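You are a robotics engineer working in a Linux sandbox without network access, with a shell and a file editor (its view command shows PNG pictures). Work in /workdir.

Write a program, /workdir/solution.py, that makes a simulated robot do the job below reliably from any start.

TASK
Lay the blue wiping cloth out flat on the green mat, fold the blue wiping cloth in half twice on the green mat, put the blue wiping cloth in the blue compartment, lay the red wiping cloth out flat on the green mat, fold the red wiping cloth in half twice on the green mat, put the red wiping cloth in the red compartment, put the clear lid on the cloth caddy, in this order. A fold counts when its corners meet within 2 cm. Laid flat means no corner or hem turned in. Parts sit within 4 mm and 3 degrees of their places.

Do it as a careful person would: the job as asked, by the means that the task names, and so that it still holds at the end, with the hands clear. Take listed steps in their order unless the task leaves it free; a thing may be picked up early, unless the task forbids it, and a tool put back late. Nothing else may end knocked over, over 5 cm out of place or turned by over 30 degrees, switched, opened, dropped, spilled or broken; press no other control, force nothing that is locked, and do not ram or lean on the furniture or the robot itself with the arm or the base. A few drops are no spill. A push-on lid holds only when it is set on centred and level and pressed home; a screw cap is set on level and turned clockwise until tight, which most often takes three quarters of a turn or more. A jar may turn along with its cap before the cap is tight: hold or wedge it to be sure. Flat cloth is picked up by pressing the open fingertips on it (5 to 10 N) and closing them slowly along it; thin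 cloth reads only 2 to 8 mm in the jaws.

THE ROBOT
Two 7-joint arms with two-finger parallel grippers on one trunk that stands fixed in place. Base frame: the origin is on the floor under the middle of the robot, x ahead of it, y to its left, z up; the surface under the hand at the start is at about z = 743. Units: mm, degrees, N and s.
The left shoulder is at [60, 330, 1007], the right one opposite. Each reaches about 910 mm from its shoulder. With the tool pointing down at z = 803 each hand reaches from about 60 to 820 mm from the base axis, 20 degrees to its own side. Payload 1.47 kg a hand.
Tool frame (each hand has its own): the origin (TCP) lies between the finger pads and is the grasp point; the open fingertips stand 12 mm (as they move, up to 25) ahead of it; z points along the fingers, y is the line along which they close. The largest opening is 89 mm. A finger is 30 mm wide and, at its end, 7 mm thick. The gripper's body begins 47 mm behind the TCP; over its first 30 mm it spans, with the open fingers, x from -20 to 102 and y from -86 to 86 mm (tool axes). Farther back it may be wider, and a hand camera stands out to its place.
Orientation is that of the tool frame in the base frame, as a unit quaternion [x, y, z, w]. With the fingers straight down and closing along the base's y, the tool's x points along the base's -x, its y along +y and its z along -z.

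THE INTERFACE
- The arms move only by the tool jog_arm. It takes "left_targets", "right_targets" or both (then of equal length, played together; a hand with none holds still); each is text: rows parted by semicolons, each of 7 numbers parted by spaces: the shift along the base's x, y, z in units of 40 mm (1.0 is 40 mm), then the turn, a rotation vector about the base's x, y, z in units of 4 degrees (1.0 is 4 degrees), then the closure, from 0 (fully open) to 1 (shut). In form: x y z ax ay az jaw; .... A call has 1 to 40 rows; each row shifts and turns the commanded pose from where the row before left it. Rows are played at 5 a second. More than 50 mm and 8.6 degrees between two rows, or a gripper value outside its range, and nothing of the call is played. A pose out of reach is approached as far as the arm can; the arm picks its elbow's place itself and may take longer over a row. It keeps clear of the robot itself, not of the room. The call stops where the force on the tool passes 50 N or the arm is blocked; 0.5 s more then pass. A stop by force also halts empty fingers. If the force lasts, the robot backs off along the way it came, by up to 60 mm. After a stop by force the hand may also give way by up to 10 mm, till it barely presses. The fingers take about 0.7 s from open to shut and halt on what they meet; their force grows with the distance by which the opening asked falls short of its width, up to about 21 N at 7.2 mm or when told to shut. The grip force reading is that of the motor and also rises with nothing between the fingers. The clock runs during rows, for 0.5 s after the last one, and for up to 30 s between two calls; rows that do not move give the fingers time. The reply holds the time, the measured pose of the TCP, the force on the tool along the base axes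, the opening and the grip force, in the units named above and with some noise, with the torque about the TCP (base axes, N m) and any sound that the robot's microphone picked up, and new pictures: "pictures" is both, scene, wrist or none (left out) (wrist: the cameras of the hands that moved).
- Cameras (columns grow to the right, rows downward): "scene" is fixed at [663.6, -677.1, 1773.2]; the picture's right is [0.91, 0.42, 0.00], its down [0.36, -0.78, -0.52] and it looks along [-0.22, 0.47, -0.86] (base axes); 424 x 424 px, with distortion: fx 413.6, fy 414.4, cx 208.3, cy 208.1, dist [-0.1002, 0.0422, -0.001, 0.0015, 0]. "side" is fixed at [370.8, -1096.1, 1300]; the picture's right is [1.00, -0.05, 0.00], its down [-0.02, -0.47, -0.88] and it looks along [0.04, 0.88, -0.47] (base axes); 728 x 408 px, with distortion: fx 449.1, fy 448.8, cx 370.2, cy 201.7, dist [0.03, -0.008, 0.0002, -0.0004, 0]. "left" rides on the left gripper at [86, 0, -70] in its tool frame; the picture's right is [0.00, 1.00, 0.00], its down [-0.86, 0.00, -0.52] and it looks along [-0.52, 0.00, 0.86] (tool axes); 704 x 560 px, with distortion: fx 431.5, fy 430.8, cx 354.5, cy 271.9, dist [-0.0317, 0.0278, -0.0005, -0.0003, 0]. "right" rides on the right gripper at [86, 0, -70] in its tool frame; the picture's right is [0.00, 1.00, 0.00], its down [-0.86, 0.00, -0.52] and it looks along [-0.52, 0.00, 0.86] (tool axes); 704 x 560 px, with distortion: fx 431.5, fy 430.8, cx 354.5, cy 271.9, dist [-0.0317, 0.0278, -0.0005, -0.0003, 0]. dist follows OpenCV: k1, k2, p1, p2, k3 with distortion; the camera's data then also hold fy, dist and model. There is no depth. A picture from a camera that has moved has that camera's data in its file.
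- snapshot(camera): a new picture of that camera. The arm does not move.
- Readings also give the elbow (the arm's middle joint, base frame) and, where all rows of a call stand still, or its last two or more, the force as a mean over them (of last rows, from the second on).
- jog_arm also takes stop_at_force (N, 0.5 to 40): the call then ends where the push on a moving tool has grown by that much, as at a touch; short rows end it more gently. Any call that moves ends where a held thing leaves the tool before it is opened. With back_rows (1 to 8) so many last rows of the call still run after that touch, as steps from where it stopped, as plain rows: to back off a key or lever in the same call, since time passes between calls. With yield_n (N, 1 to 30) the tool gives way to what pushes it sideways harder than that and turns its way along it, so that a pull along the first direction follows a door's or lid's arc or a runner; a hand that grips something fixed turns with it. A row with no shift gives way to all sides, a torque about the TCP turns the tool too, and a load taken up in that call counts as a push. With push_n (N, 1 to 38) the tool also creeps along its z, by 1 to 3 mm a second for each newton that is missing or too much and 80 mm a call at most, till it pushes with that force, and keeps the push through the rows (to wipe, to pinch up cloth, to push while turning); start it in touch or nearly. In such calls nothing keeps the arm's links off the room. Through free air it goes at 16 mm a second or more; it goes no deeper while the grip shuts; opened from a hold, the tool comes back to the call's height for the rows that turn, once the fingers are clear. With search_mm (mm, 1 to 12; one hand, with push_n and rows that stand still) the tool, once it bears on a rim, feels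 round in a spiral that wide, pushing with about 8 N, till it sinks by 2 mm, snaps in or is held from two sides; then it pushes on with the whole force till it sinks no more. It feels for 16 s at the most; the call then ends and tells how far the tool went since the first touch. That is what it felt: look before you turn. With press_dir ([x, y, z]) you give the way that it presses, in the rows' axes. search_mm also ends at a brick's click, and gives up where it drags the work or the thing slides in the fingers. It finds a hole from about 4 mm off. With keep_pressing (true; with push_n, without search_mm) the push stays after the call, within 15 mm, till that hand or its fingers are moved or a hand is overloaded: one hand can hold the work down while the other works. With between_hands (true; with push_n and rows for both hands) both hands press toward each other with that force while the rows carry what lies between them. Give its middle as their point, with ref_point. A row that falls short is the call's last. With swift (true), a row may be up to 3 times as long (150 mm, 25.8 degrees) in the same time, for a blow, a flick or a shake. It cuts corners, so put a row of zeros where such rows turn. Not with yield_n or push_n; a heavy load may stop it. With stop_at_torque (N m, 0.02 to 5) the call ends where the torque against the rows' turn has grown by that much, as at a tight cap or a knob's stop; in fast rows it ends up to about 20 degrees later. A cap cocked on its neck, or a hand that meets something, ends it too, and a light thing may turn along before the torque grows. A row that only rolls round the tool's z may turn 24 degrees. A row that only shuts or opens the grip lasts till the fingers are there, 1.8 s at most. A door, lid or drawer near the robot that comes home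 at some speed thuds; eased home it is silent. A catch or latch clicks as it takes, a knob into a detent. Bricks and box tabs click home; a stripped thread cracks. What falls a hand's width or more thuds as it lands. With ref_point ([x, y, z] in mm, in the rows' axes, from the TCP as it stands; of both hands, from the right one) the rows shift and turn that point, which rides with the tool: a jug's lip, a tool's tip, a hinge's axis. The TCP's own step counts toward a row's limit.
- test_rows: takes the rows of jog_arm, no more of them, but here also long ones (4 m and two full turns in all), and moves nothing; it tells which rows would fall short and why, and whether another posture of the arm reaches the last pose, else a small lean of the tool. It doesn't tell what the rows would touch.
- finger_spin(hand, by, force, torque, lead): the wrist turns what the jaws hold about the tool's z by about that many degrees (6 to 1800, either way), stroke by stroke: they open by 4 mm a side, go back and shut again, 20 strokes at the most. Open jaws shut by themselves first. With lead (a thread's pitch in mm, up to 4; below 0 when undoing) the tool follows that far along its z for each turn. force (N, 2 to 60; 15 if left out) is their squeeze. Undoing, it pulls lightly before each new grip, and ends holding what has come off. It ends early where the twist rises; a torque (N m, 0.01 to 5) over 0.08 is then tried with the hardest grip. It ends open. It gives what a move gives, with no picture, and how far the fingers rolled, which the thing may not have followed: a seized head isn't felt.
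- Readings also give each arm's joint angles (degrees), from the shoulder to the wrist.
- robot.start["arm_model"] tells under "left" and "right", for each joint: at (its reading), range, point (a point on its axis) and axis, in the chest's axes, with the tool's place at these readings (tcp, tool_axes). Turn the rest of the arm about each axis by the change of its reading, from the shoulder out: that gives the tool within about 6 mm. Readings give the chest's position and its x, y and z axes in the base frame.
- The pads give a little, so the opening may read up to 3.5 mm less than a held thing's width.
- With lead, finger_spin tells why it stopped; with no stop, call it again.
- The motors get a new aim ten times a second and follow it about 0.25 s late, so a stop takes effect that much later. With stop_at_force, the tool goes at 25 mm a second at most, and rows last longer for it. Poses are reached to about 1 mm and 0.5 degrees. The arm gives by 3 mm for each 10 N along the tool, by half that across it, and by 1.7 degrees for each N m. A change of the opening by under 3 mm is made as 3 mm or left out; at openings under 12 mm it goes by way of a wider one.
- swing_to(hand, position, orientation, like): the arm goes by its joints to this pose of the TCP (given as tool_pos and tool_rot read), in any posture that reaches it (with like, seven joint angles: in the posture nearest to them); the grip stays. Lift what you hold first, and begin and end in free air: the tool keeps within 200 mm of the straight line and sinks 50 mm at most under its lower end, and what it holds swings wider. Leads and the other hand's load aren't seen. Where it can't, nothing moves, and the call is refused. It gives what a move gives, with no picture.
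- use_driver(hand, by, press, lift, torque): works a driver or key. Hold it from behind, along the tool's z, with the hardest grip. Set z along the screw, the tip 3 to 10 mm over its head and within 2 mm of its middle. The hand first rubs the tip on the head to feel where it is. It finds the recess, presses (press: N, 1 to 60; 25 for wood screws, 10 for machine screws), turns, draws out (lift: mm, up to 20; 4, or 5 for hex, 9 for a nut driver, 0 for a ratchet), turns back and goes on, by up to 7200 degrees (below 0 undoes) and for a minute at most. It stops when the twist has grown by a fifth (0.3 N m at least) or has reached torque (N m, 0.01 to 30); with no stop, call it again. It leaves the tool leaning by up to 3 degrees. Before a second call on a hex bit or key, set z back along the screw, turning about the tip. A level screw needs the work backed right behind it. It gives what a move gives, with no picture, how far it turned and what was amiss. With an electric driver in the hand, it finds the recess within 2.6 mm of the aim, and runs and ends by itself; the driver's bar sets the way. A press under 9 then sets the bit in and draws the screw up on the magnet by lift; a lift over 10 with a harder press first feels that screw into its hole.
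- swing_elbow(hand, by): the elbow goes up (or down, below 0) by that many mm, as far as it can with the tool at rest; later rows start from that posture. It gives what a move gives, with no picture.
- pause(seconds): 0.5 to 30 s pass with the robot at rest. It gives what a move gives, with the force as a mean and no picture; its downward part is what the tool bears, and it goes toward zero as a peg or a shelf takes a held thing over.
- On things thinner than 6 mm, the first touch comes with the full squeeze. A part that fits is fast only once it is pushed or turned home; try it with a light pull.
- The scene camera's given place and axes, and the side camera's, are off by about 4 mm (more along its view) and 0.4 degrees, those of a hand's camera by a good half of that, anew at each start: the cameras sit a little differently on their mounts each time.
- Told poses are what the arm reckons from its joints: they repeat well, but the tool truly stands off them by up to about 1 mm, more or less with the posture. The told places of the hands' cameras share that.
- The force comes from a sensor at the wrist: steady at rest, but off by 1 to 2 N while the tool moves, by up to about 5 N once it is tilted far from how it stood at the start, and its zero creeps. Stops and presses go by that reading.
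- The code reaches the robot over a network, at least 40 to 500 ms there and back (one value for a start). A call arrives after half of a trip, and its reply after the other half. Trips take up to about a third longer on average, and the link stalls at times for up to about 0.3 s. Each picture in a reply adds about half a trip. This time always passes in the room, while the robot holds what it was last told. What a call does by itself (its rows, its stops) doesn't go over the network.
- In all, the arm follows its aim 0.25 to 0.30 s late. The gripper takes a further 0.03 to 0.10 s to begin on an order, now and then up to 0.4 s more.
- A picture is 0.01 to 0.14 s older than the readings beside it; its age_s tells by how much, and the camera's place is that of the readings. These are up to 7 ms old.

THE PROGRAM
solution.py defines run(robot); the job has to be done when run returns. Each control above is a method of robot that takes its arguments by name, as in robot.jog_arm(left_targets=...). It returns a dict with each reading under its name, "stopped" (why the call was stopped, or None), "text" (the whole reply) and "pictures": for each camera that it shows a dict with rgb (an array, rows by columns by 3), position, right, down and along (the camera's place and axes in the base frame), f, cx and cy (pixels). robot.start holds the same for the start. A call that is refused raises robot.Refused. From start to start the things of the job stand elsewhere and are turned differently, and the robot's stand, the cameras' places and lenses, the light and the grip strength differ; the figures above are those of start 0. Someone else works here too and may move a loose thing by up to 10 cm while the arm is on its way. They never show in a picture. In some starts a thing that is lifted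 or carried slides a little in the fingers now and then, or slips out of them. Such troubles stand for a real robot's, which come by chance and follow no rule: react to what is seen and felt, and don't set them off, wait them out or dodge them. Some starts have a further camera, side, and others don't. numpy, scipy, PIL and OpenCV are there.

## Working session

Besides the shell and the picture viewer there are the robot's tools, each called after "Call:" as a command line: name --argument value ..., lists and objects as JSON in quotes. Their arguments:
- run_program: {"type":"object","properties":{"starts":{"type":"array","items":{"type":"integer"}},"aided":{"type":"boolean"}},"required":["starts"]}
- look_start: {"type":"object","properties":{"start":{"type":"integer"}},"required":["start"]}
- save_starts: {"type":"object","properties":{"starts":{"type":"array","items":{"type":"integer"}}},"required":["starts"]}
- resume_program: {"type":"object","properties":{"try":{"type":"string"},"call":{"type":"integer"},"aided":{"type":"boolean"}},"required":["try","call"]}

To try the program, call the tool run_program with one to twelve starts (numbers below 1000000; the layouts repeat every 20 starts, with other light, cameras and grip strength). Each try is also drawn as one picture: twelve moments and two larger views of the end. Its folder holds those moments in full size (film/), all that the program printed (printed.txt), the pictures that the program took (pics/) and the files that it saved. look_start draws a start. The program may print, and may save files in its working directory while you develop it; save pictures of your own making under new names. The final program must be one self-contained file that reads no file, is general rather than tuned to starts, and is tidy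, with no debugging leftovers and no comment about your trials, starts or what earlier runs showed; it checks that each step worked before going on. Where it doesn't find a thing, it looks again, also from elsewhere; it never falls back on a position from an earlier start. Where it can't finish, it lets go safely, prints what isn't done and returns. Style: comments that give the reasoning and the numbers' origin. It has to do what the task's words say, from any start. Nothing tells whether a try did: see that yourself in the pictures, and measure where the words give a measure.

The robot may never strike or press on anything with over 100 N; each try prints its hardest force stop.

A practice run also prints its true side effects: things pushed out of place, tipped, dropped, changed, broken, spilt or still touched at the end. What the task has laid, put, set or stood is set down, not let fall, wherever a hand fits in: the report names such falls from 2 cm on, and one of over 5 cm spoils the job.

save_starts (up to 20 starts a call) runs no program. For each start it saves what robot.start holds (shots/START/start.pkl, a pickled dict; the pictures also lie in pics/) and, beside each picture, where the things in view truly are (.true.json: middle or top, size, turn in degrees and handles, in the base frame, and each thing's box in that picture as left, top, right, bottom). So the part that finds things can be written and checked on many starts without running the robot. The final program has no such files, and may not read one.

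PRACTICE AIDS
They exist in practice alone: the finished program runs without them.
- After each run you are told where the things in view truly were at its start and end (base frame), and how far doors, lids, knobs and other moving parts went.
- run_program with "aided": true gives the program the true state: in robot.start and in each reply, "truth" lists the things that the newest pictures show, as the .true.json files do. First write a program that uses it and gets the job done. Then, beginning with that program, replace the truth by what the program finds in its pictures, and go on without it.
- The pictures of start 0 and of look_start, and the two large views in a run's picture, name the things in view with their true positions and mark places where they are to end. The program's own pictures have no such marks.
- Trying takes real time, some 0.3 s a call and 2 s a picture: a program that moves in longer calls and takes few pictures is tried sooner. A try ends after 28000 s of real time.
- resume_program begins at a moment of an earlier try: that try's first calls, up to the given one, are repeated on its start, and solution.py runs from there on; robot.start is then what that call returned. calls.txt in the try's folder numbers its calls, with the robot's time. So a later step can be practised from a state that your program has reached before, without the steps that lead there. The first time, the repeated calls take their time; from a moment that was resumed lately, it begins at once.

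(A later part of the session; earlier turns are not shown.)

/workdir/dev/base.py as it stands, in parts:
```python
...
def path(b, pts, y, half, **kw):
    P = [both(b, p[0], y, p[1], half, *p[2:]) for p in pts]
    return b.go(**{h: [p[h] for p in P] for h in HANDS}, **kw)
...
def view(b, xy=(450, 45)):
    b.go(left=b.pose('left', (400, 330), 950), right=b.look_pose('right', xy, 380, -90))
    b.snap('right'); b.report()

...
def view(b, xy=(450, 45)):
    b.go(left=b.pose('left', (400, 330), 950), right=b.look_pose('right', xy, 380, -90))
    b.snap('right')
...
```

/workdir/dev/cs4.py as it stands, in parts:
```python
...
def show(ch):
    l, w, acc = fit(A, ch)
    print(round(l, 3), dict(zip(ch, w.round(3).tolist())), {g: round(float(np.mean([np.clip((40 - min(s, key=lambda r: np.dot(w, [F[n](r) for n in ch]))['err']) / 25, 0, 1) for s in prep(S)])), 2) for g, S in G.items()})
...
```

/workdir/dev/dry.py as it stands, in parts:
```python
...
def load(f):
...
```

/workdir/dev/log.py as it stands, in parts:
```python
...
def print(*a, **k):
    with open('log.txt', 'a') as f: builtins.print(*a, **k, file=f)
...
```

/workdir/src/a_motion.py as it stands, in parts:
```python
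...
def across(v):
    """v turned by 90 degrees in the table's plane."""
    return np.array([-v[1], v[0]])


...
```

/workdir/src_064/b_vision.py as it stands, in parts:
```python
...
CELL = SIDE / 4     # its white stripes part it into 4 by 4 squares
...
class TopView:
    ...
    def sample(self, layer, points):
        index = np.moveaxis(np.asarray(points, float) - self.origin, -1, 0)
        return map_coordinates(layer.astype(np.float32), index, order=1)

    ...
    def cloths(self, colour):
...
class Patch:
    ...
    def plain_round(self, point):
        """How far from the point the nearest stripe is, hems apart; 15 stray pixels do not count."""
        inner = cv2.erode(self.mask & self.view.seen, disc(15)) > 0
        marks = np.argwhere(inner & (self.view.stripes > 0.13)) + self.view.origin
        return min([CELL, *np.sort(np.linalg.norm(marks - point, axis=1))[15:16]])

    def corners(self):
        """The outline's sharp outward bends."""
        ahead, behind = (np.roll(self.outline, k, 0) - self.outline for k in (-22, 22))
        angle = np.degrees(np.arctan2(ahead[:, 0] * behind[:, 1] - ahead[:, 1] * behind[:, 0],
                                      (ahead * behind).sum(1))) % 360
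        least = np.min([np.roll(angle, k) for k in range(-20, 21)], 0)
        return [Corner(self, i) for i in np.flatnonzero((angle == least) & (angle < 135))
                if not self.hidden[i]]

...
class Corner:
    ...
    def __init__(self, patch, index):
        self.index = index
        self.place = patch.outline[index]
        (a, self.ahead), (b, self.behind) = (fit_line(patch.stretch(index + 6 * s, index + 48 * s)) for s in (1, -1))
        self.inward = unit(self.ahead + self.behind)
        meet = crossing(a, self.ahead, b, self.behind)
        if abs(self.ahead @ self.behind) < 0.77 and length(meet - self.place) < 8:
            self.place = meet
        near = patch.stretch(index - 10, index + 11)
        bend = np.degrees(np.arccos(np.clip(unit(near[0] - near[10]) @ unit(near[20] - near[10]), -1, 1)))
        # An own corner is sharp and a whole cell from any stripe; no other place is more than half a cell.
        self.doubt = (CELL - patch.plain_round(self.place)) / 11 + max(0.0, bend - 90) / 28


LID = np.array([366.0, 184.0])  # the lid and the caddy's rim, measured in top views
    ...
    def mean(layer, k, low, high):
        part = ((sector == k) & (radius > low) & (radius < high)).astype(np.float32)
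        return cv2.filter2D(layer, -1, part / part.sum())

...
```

```bash
cd /workdir; cat dev/mk.sh; sed -n 1,60p dev/show.py; cat > dev/tipq.py <<'E'
import sys,re,glob,pickle,numpy as np,os
ns={}
exec(open('/workdir/src/a_motion.py').read()+open('/workdir/src/b_vision.py').read(),ns)
TopView=ns['TopView']
for f in sorted(glob.glob('/workdir/runs/%s_*/log.txt'%sys.argv[1])):
    d=os.path.dirname(f); L=open(f).read().splitlines(); st=None; last=0
    for l in L:
        m=re.search(r'pic (\d+)',l)
        if m: last=int(m.group(1))
        if '>> unfurl' in l: st=0
        if st is None: continue
        if 'seen' in l: st=None; continue
        if l.startswith('span'): st+=1; first=True; continue
        m=re.search(r'pinch (\w) \[(-?\d+), (-?\d+)\] y(-?\d+) w([\d.]+)',l)
        if m:
            tag=(st,m.group(1))
            if tag==globals().get('prev'): continue
            prev=tag
            shot,t,tips,col,_=pickle.load(open(d+'/k_%02d.pkl'%last,'rb'))
            xy=np.array([float(m.group(2)),float(m.group(3))])
            v=TopView(shot,xy); cs=v.cloths(col)
            if not cs: continue
            c=min(cs,key=lambda p:np.linalg.norm(p.outline-xy,axis=1).min())
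            ks=c.corners()
            if not ks: continue
            k=min(ks,key=lambda k:np.linalg.norm(k.place-xy))
            own=np.array(t['own_corners']) if t and 'own_corners' in t else None
            print(d.split('_')[-1],'k%d'%last,'stage',st,m.group(1),'w',m.group(5),'doubt %.1f'%k.doubt,'true %.0f'%(np.linalg.norm(own[:,:2]-k.place,axis=1).min() if own is not None else -1))
E
python3 dev/tipq.py 053 > /tmp/tq.txt; for s in "stage 0 l" "stage 0 r" "stage 1 l"; do echo "$s"; grep "$s" /tmp/tq.txt | sort -k9 -n | awk '{printf "%s/%s d%s w%s t%s | ", substr($1,6),$2,$9,$7,$11} END {print ""}'; done
```

```text
#!/bin/bash
cd /workdir; cat src/*.py "$@" > solution.py; python3 -m py_compile solution.py
import sys, pickle, glob, os
exec(''.join(open(f).read() for f in sorted(glob.glob('/workdir/src/*.py'))))
ims = []; sz = int(sys.argv[2]); R = int(os.environ.get('R', 230))
for f in sys.argv[3:]:
    shot, t, tips, col, _ = pickle.load(open(f, 'rb'))
    if shot['along'][2] > -0.8:
        im = cv2.resize(shot['rgb'][:, 72:632, ::-1], (sz, sz), interpolation=cv2.INTER_AREA)
    else:
        c = shot['position'][:2] + shot['along'][:2] * (743 - shot['position'][2]) / shot['along'][2]
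        v = TopView(shot, c); Ps = v.cloths(col)
        P = min(Ps, key=lambda p: length(p.centre - c)) if Ps else None
        if P is not None: c = (P.outline.min(0) + P.outline.max(0)) / 2
        v = TopView(shot, c, (R, R)); Ps = v.cloths(col)
        im = v.rgb[:, :, ::-1].copy(); im[v.seen == 0] //= 3
        px = lambda p: (int(round(p[1] - v.origin[1])), int(round(p[0] - v.origin[0])))
        if t and 'own_corners' in t:
            for k in t['own_corners']: cv2.circle(im, px(k), 7, (0, 255, 255), 1)
        if Ps and not os.environ.get('PLAIN'):
            P = min(Ps, key=lambda p: length(p.centre - c))
            for k in P.corners(): cv2.putText(im, '%.1f' % k.doubt, px(k.place - 22 * k.inward + [4, -12]), 0, 0.6, (0, 0, 0), 2)
        g = f.replace('k_', 'p_')
        if os.path.exists(g):
            for h, (xy, yaw) in pickle.load(open(g, 'rb')).items():
                r = np.array([np.cos(np.radians(yaw)), np.sin(np.radians(yaw))])
                for s in (1, -1): cv2.line(im, px(xy + s * 21 * across(r) - 15 * r), px(xy + s * 21 * across(r) + 15 * r), (255, 0, 255), 3)
        im = cv2.resize(im, (sz, sz), interpolation=cv2.INTER_AREA)
    cv2.putText(im, f.split('/')[-2].replace('_start', ' s') + ' ' + f[-6:-4] + (' %.2f' % t['lies_open'] if t and 'lies_open' in t else ''), (4, 14), 0, 0.45, (0, 255, 255), 1)
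    ims.append(im)
cols = int(sys.argv[1])
while len(ims) % cols: ims.append(np.zeros_like(ims[0]))
cv2.imwrite('/workdir/t.png', np.vstack([np.hstack(ims[i:i + cols]) for i in range(0, len(ims), cols)]))
stage 0 l
33/k34 d0.7 w3.2 t66 | 22/k24 d0.9 w3.9 t6 | 9/k18 d0.9 w6.1 t82 | 16/k18 d1.0 w2.9 t4 | 22/k45 d1.0 w2.9 t7 | 30/k12 d1.1 w6.1 t86 | 18/k18 d1.2 w2.8 t1 | 18/k34 d1.3 w2.0 t9 | 19/k19 d1.3 w2.8 t3 | 11/k33 d1.4 w2.8 t5 | 1/k24 d1.5 w2.4 t7 | 18/k4 d1.6 w3.2 t5 | 30/k4 d1.6 w2.6 t4 | 11/k22 d1.8 w3.2 t8 | 22/k38 d1.8 w3.9 t62 | 7/k4 d1.8 w3.3 t4 | 16/k5 d1.9 w2.3 t3 | 12/k29 d2.0 w3.6 t11 | 18/k28 d2.1 w4.0 t3 | 25/k19 d2.1 w3.6 t7 | 25/k38 d2.1 w2.4 t110 | 16/k38 d2.2 w2.9 t8 | 22/k30 d2.2 w3.1 t7 | 1/k4 d2.3 w3.2 t6 | 12/k36 d2.4 w4.1 t5 | 33/k38 d2.4 w2.5 t34 | 19/k12 d2.7 w0.0 t7 | 19/k36 d3.1 w3.6 t3 | 7/k17 d3.1 w5.0 t35 | 11/k39 d3.3 w3.2 t28 | 33/k19 d3.3 w3.2 t18 | 33/k26 d3.3 w9.7 t1 | 16/k13 d3.4 w3.6 t4 | 7/k39 d3.6 w5.0 t8 | 16/k30 d3.8 w3.6 t53 | 7/k14 d3.8 w3.3 t1 | 9/k8 d3.8 w2.9 t6 | 33/k13 d4.0 w3.2 t42 | 18/k22 d4.2 w3.6 t13 | 12/k4 d4.3 w3.6 t9 | 25/k4 d4.3 w2.9 t38 | 12/k18 d4.4 w1.9 t6 | 11/k29 d4.8 w5.2 t7 | 25/k12 d5.1 w2.9 t3 | 1/k31 d5.6 w4.4 t5 | 16/k22 d5.6 w4.4 t40 | 19/k5 d5.8 w2.4 t33 | 11/k10 d6.2 w4.0 t18 | 12/k24 d6.3 w2.4 t49 | 22/k12 d6.8 w4.7 t15 | 33/k4 d6.8 w6.1 t46 | 11/k4 d7.2 w4.0 t39 | 
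stage 0 r
33/k11 d0.7 w2.5 t1 | 1/k26 d0.8 w2.4 t2 | 22/k19 d0.8 w3.6 t13 | 7/k33 d0.8 w2.6 t1 | 16/k15 d0.9 w2.9 t3 | 9/k10 d0.9 w2.9 t2 | 12/k38 d1.0 w2.4 t5 | 19/k7 d1.0 w2.8 t2 | 1/k35 d1.1 w2.8 t11 | 9/k6 d1.1 w2.9 t2 | 22/k32 d1.3 w3.9 t5 | 25/k27 d1.4 w0.0 t2 | 33/k36 d1.4 w2.5 t1 | 7/k16 d1.6 w2.0 t6 | 30/k21 d1.8 w2.9 t6 | 33/k21 d2.0 w2.5 t31 | 18/k20 d2.1 w2.8 t12 | 22/k8 d2.3 w6.0 t30 | 25/k14 d2.4 w0.0 t1 | 33/k28 d2.5 w6.8 t38 | 12/k20 d2.7 w2.4 t6 | 18/k30 d2.7 w3.2 t29 | 16/k7 d3.0 w2.3 t28 | 11/k41 d3.1 w6.0 t43 | 9/k34 d3.1 w3.2 t5 | 19/k17 d3.2 w2.0 t52 | 11/k35 d3.3 w4.0 t18 | 16/k26 d3.3 w2.9 t7 | 18/k36 d3.5 w2.0 t16 | 33/k40 d3.6 w3.6 t6 | 11/k31 d3.7 w2.4 t13 | 19/k21 d3.7 w3.6 t18 | 30/k6 d3.9 w2.9 t36 | 11/k16 d4.0 w4.0 t6 | 18/k6 d4.1 w2.4 t32 | 22/k40 d4.3 w4.7 t1 | 22/k47 d4.3 w4.4 t1 | 11/k6 d4.4 w4.8 t40 | 12/k26 d4.7 w3.1 t13 | 16/k40 d4.7 w2.9 t10 | 33/k15 d4.7 w2.5 t52 | 22/k26 d4.8 w3.9 t2 | 1/k6 d5.1 w2.4 t51 | 16/k34 d5.5 w3.9 t40 | 7/k6 d5.6 w3.3 t29 | 25/k6 d5.9 w2.9 t33 | 16/k20 d6.2 w2.1 t45 | 11/k24 d6.5 w3.6 t17 | 12/k8 d6.5 w2.4 t57 | 25/k42 d6.6 w2.9 t11 | 18/k24 d6.8 w3.6 t45 | 12/k33 d6.9 w5.5 t56 | 
stage 1 l
18/k7 d0.6 w2.4 t3 | 12/k39 d0.7 w2.4 t1 | 11/k38 d0.8 w2.4 t4 | 16/k8 d0.8 w2.3 t2 | 25/k7 d0.8 w2.9 t3 | 1/k27 d0.9 w2.8 t1 | 11/k27 d0.9 w4.8 t4 | 19/k18 d1.0 w3.6 t4 | 19/k24 d1.0 w2.8 t3 | 30/k22 d1.0 w2.9 t2 | 30/k7 d1.0 w2.9 t4 | 12/k9 d1.1 w2.4 t3 | 1/k7 d1.2 w2.4 t1 | 33/k31 d1.2 w0.0 t3 | 7/k7 d1.2 w2.3 t4 | 9/k7 d1.3 w2.9 t2 | 33/k37 d1.4 w2.5 t2 | 9/k35 d1.4 w2.4 t2 | 11/k32 d1.6 w2.4 t3 | 19/k8 d1.9 w2.8 t8 | 22/k35 d2.0 w9.9 t8 | 12/k21 d2.1 w2.9 t0 | 9/k11 d2.4 w2.4 t13 | 33/k16 d2.7 w4.0 t3 | 22/k29 d2.8 w2.1 t1 | 22/k43 d3.5 w7.3 t7 | 33/k22 d4.0 w4.4 t4 | 11/k19 d4.1 w0.0 t4 | 18/k37 d4.2 w2.4 t23 | 16/k27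 d4.3 w3.9 t74 | 25/k16 d4.3 w3.6 t7 | 18/k21 d4.5 w3.2 t25 | 18/k27 d4.5 w3.2 t28 | 12/k27 d4.7 w4.8 t21 | 16/k37 d4.7 w3.1 t28 | 25/k43 d5.1 w4.1 t4 | 16/k21 d5.5 w2.9 t40 | 18/k31 d6.0 w4.4 t44 | 7/k34 d6.7 w3.6 t69 | 
```

```bash
cd /workdir; grep -h -B3 -A6 "SHORT" runs/055_start{14,3,2}/log.txt | cut -c1-260 | head -90; grep -h "Trouble\|FellShort" runs/05[35]_*/log.txt | grep -v raise | cut -c1-150 | sort | uniq -c | sort -rn | head -20
```

```text
147s    hang l(184,120,209)w2.9 r(184,-131,209)w6.4 166,83,196 199,-27,69 192,-190,180 155,-55,75 0.16
151s    laid l(539,119,7)w2.9 r(539,-131,6)w6.4 522,101,22 429,-22,3 552,-185,9 404,-40,6 0.37
156s pic 15 left 497,98,21 421,-27,1 550,-186,8 399,-48,5 0.38
SHORT {'left': ([442, -45, 759, 93, 0, 0, 36], [430, 3, 894, 91, 11, 0, 36], [32, 3, 6, 124, 11, 47, -58])} [[113, 290, 1297], [199, -209, 1241]]
SHORT {'left': ([442, -45, 759, 93, 0, 0, 36], [433, -5, 884, 92, 9, 0, 36], [33, 5, 6, 122, 8, 47, -54])} [[124, 281, 1294], [212, -240, 1246]]
SHORT {'left': ([433, -5, 950, 92, 9, 0, 36], [433, -5, 887, 92, 9, 0, 36], [33, 5, 6, 122, 8, 47, -54])} [[122, 282, 1294], [212, -240, 1246]]
     pinch l [442, -45] y93 w36.0 F [(4.7, 1.7)]
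                ~~~~~^^^^^^^^^^^^^^^^^^^^^
  File "solution.py", line 239, in move
    raise FellShort("an arm fell short of its way")
<run_path>.FellShort: an arm fell short of its way
164s >> recover 497,98,21 421,-27,1 550,-187,8 399,-48,5 0.38
--
410s    laid l(540,86,6)w2.7 r(540,-183,5)w2.4 421,-18,9 567,103,5 425,-43,1 561,-204,21 0.42
415s pic 25 left 424,-17,10 580,90,26 426,-43,1 558,-205,22 0.41
     pinch l [456, -63] y226 w9.5 F [(3.8, 2.7)]
SHORT {'left': ([439, 20, 998, 90, 31, 0, 89], [437, -50, 864, 90, 3, 0, 89], [-108, -18, 150, 112, 14, 52, -56])} [[125, 213, 1273], [201, -231, 1249]]
435s pic 26 left 414,-27,7 499,107,1 410,-54,1 557,-205,23 0.46
     pinch l [442, -94] y56 w2.7 F [(2.7, 2.6)]
span 133
    r = f(self, *a, **k)
  File "solution.py", line 1086, in unfurl
    raise Trouble("the hands hold the cloth too near together")
--
330s pic 24 left 365,15,7 567,-121,2 542,-33,22 547,208,2 0.61
     pinch l [417, 20] y241 w2.1 F [(2.5, 1.6)]
span 157
SHORT {'left': ([729, 119, 993, 90, 26, 0, 0], [419, 19, 778, 241, 12, 0, 0], [117, 86, -92, 118, 75, 84, 61]), 'right': ([729, -39, 993, -270, 0, 0, 0], [538, -86, 770, -270, 0, 0, 0], [-124, -30, 150, 112, 21, 44, 102])} [[-26, 46, 1029], [187, -193, 1239]]
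                ~~~~~^^^^^^^^^^^^^^^^^^^^^
  File "solution.py", line 239, in move
    raise FellShort("an arm fell short of its way")
<run_path>.FellShort: an arm fell short of its way
342s >> recover 392,7,4 553,-119,3 547,-37,29 531,203,2 0.55
350s pic 25 right 355,107,1 509,-50,3 500,25,25 510,259,-2 0.61
--
464s    hang l(351,-116,286)w2.7 412,-38,1 363,-124,70 361,-137,265 382,-93,98 0.12
470s    laid l(351,296,7)w2.7 440,63,1 278,139,10 366,272,2 370,153,3 0.44
473s pic 33 right 440,63,1 278,139,10 366,271,2 370,153,3 0.44
SHORT {'right': ([418, 109, 759, -297, 0, 0, 36], [326, 53, 962, -181, 25, 0, 36], [-82, 11, 150, 128, -34, 57, 87])} [[33, 136, 1232], [87, -336, 1303]]
     pinch r [418, 109] y-297 w3.1 F [(2.7, 1.6)]
span 246
493s    hang l(184,162,209)w2.7 r(186,-84,209)w3.1 193,-126,198 112,28,91 194,131,207 176,16,127 0.22
497s    laid l(541,163,9)w3.1 r(541,-84,6)w3.1 550,-125,1 456,-16,10 552,132,9 515,17,8 0.34
502s pic 34 left 550,-125,1 449,-23,9 554,121,24 509,12,7 0.37
508s pic 35 right 571,-131,1 449,-23,9 555,122,25 508,12,7 0.4
--
529s    hang l(351,-114,313)w4.0 374,-178,154 349,-139,333 380,-72,95 389,-112,34 0.14
534s    laid l(351,332,8)w4.0 378,199,33 354,309,27 400,202,13 441,114,5 0.27
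538s pic 37 right 378,200,32 354,309,26 400,202,13 441,114,5 0.27
SHORT {'right': ([422, 153, 759, -247, 0, 0, 36], [322, 85, 970, -167, 26, 0, 36], [-84, 10, 151, 128, -35, 50, 74])} [[55, 137, 1234], [86, -335, 1303]]
     pinch r [422, 153] y-247 w1.7 F [(1.9, 2.5)]
span 270
558s    hang l(185,174,208)w2.7 r(184,-94,209)w1.7 116,64,82 186,153,229 196,44,54 171,-133,203 0.25
562s    laid l(540,174,6)w2.7 r(539,-94,6)w1.7 405,59,3 541,153,27 412,51,1 535,-135,4 0.39
567s pic 38 left 408,55,3 529,185,1 414,46,1 534,-136,7 0.42
     pinch l [455, 33] y209 w4.4 F [(5.9, 2.4)]
     13 <run_path>.Trouble: the hands would touch each other
     11 <run_path>.Trouble: the left hand holds no cloth
      8 <run_path>.FellShort: an arm fell short of its way
      5 <run_path>.Trouble: the hands hold the cloth too near together
      3 <run_path>.Trouble: stopped in row 20 (left hand): the force on the tool passed its limit at 50 N (the readings are from after the stop); the commande
      1 <run_path>.Trouble: the right hand holds no cloth
      1 <run_path>.Trouble: stopped in row 12 (left hand): the held thing left the tool; the commanded pose is now the measured one
```

```bash
cd /workdir; r=runs/053_start; R=230 python3 dev/show.py 6 300 ${r}12/k_{20,21,22}.pkl ${r}33/k_{36,37,38}.pkl ${r}11/k_{31,32,33}.pkl ${r}11/k_{37,38,39}.pkl ${r}12/k_{38,39,40}.pkl ${r}18/k_{20,21,22}.pkl ${r}19/k_{17,18,19}.pkl ${r}33/k_{15,18,19}.pkl
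```

```text
(no output)
```

View /workdir/t.png

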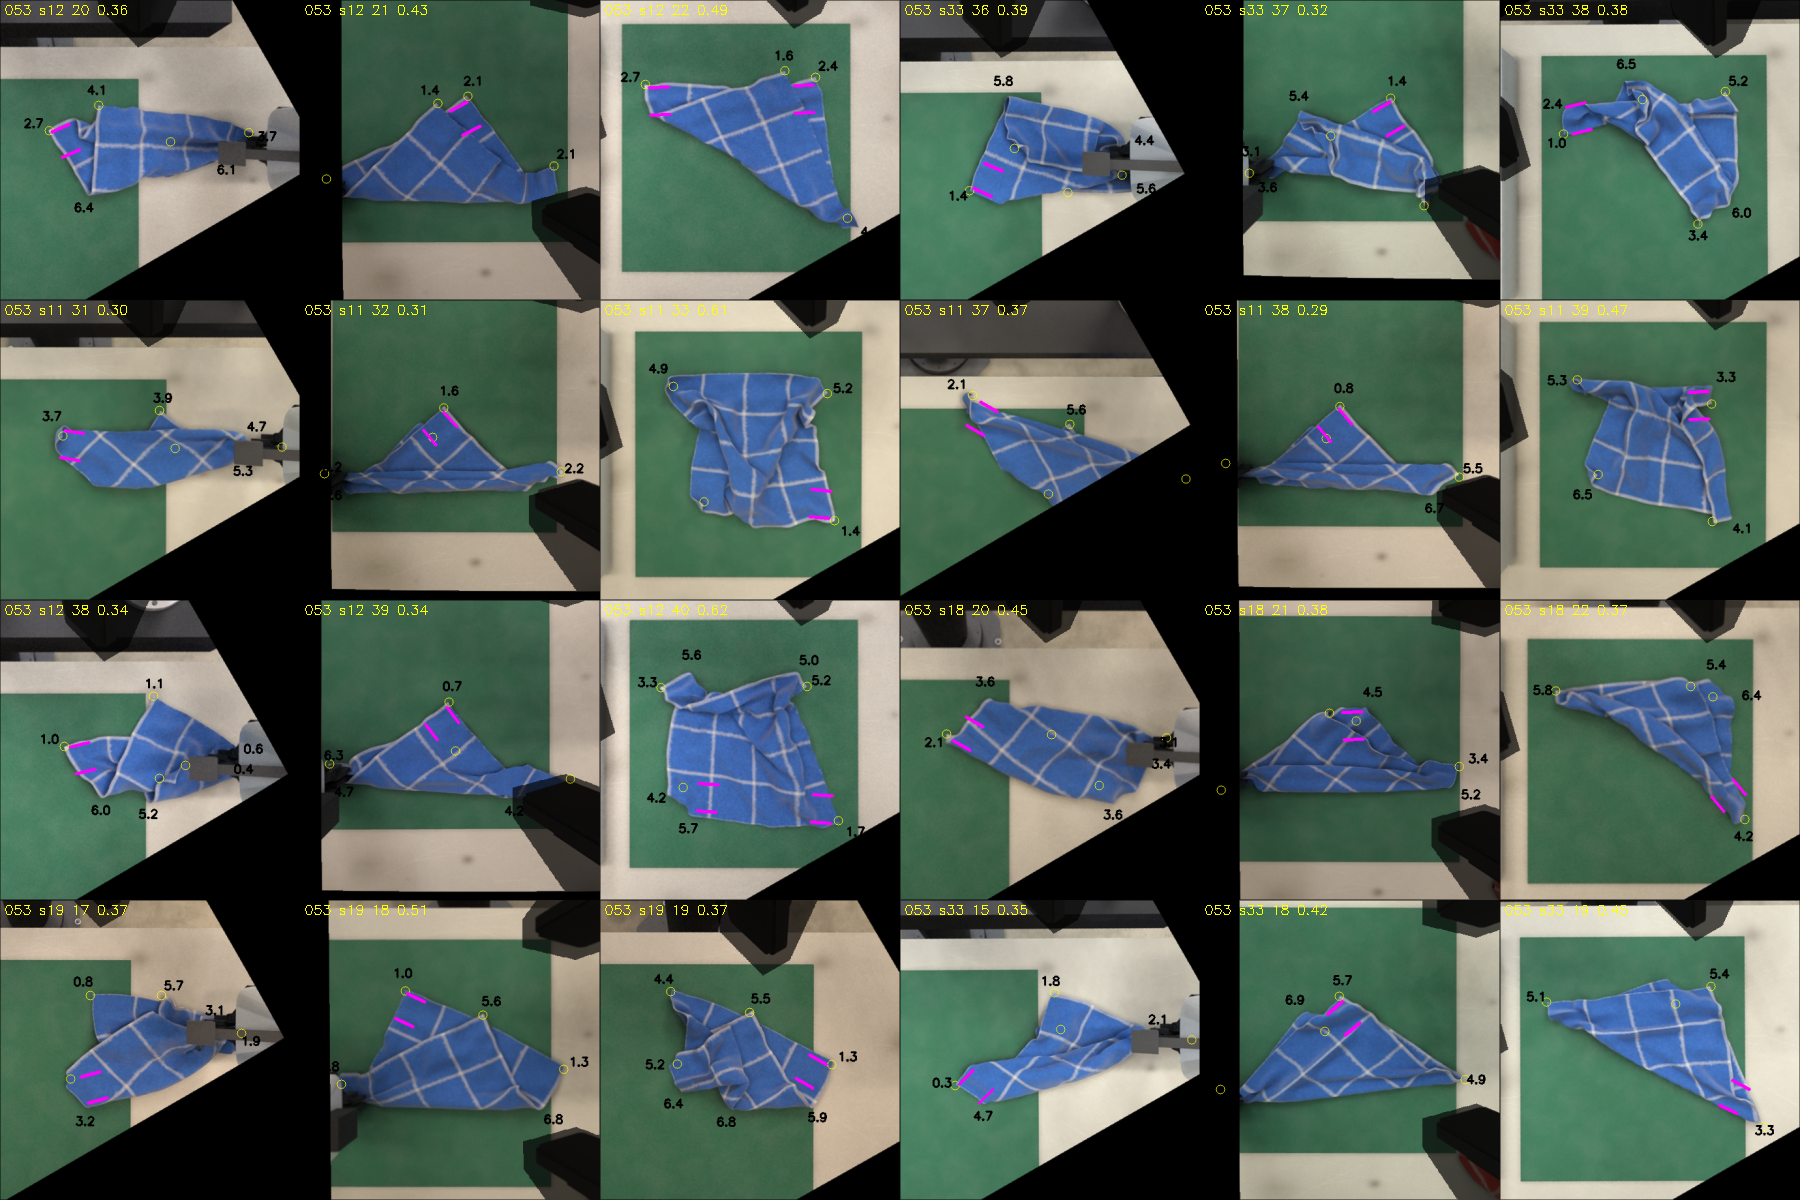

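```bash
cd /workdir; cp -r src src_069; python3 - <<'E'
import re
p='src/b_vision.py'; s=open(p).read()
s=s.replace('''        self.doubt = (CELL - patch.plain_round(self.place)) / 11 + max(0.0, bend - 90) / 28
''','''        self.doubt = (CELL - patch.plain_round(self.place)) / 11 + max(0.0, bend - 90) / 28
        self.covered = max(patch.covered(self.place, way) for way in (self.ahead, self.behind))
''')
s=s.replace('''    def corners(self):
        """The outline's sharp''','''    def covered(self, start, way):
        """The share of an edge's first 120 mm that runs under another layer: neither outline nor pale hem shows."""
        run, aside = np.arange(20.0, 120.0, 3.0)[:, None, None], np.arange(-5.0, 6.0)[:, None]
        shares = []
        for bend in np.linspace(-0.2, 0.2, 9):
            points = start + run * way + (aside + bend * run ** 2 / 120) * across(way)
            plain = (self.view.sample(self.mask, points).min(1) > 0.5) & (self.view.sample(self.view.stripes, points).max(1) < 0.09)
            shares.append(plain.mean())
        return min(shares)

    def corners(self):
        """The outline's sharp''')
open(p,'w').write(s)
p='dev/show.py'; s=open(p).read()
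s=s.replace("'%.1f' % k.doubt","'%.1f/%d' % (k.doubt, 10 * k.covered + .5)")
open(p,'w').write(s)
E
r=runs/053_start; R=150 python3 dev/show.py 6 300 ${r}12/k_{21,39,9}.pkl ${r}33/k_{37,16,22}.pkl ${r}11/k_{32,38,27}.pkl  ${r}18/k_{21,7,37}.pkl ${r}19/k_{18,24,8}.pkl ${r}30/k_{7,22}.pkl ${r}1/k_{7,27}.pkl ${r}16/k_8.pkl ${r}25/k_7.pkl ${r}7/k_7.pkl ${r}9/k_{7,35}.pkl
```

```text
Traceback (most recent call last):
  File "/workdir/dev/show.py", line 5, in <module>
    shot, t, tips, col, _ = pickle.load(open(f, 'rb'))
                                        ~~~~^^^^^^^^^
FileNotFoundError: [Errno 2] No such file or directory: 'runs/053_start12/k_9.pkl'
```

View /workdir/t.png

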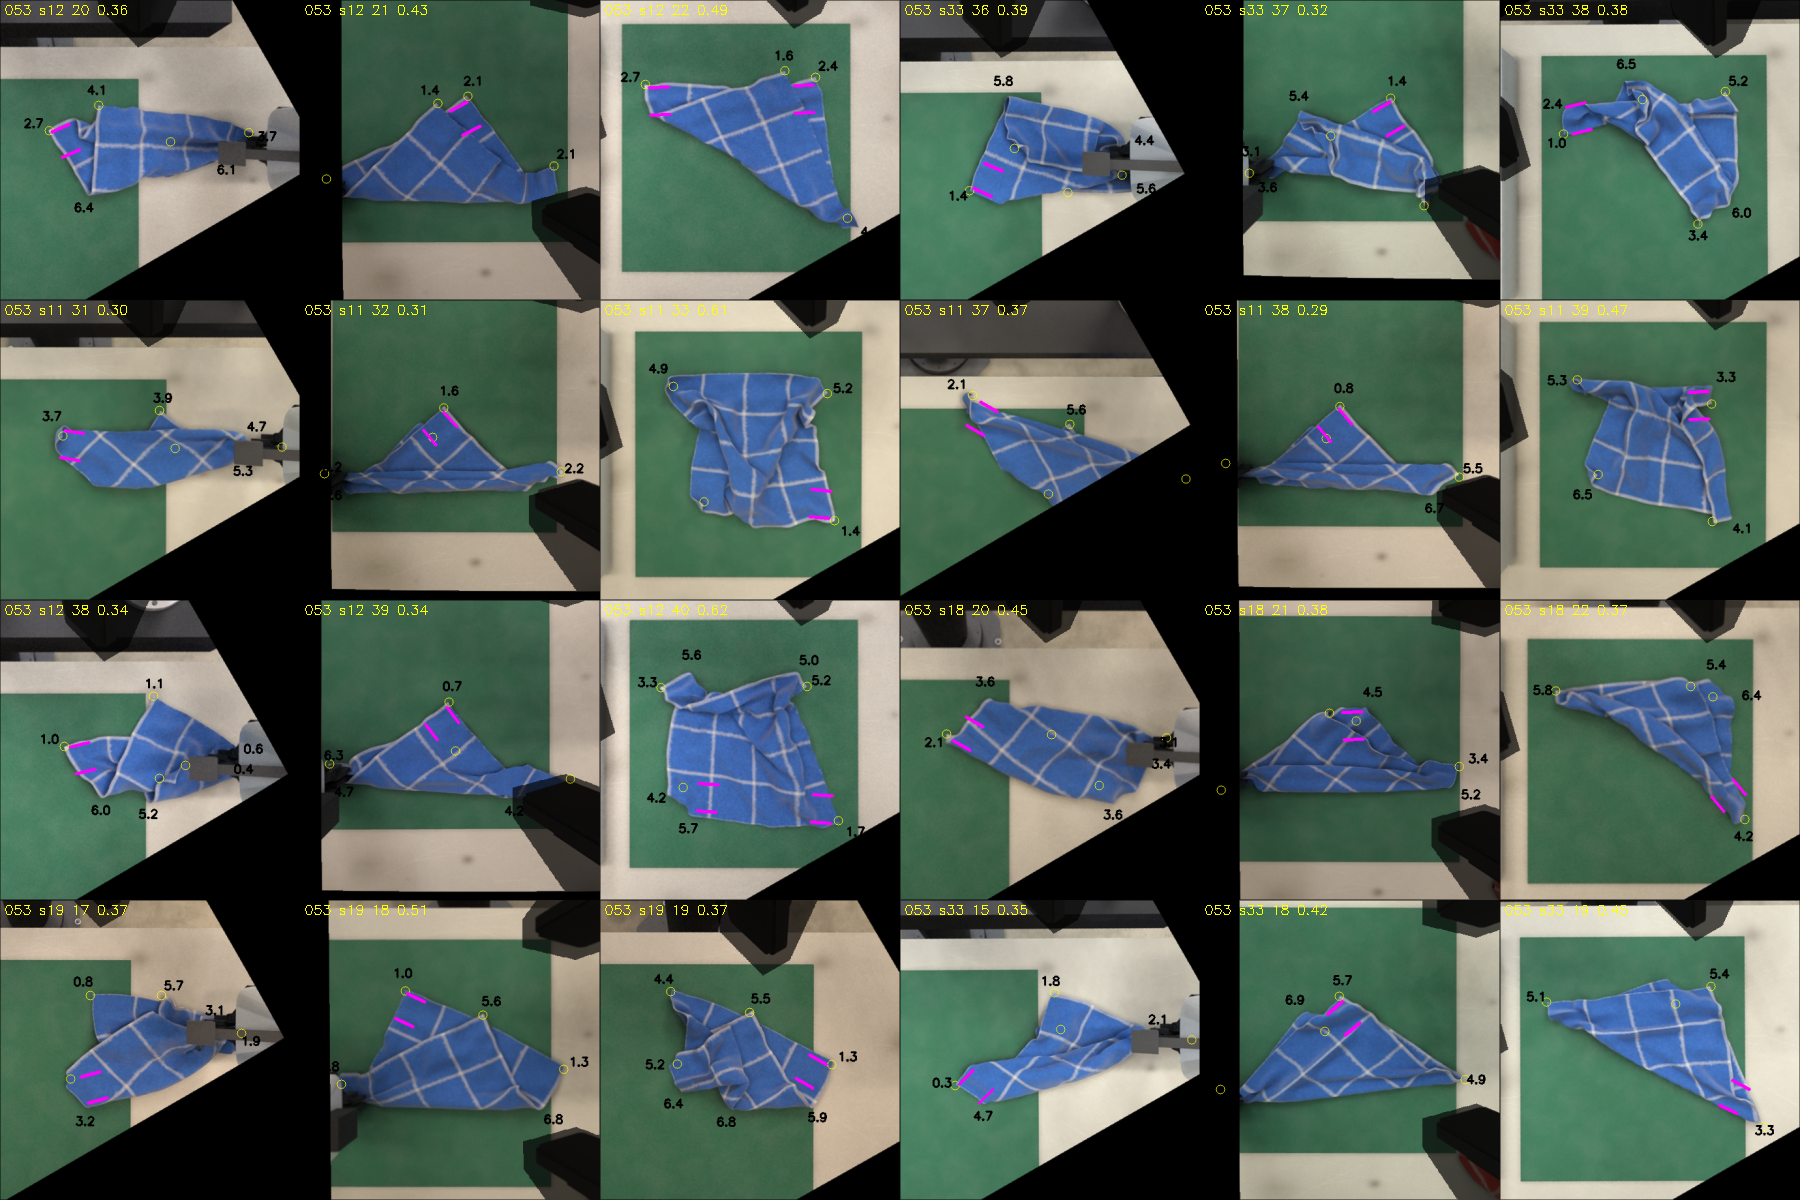

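```bash
cd /workdir; r=runs/053_start; R=150 python3 dev/show.py 6 250 ${r}12/k_{21,39,09}.pkl ${r}33/k_{37,16,22}.pkl ${r}11/k_{32,38,27}.pkl  ${r}18/k_{21,07,37}.pkl ${r}19/k_{18,24,08}.pkl ${r}30/k_{07,22}.pkl ${r}1/k_{07,27}.pkl ${r}16/k_08.pkl ${r}25/k_07.pkl ${r}7/k_07.pkl ${r}9/k_{07,35}.pkl && echo ok
```

```text
ok
```

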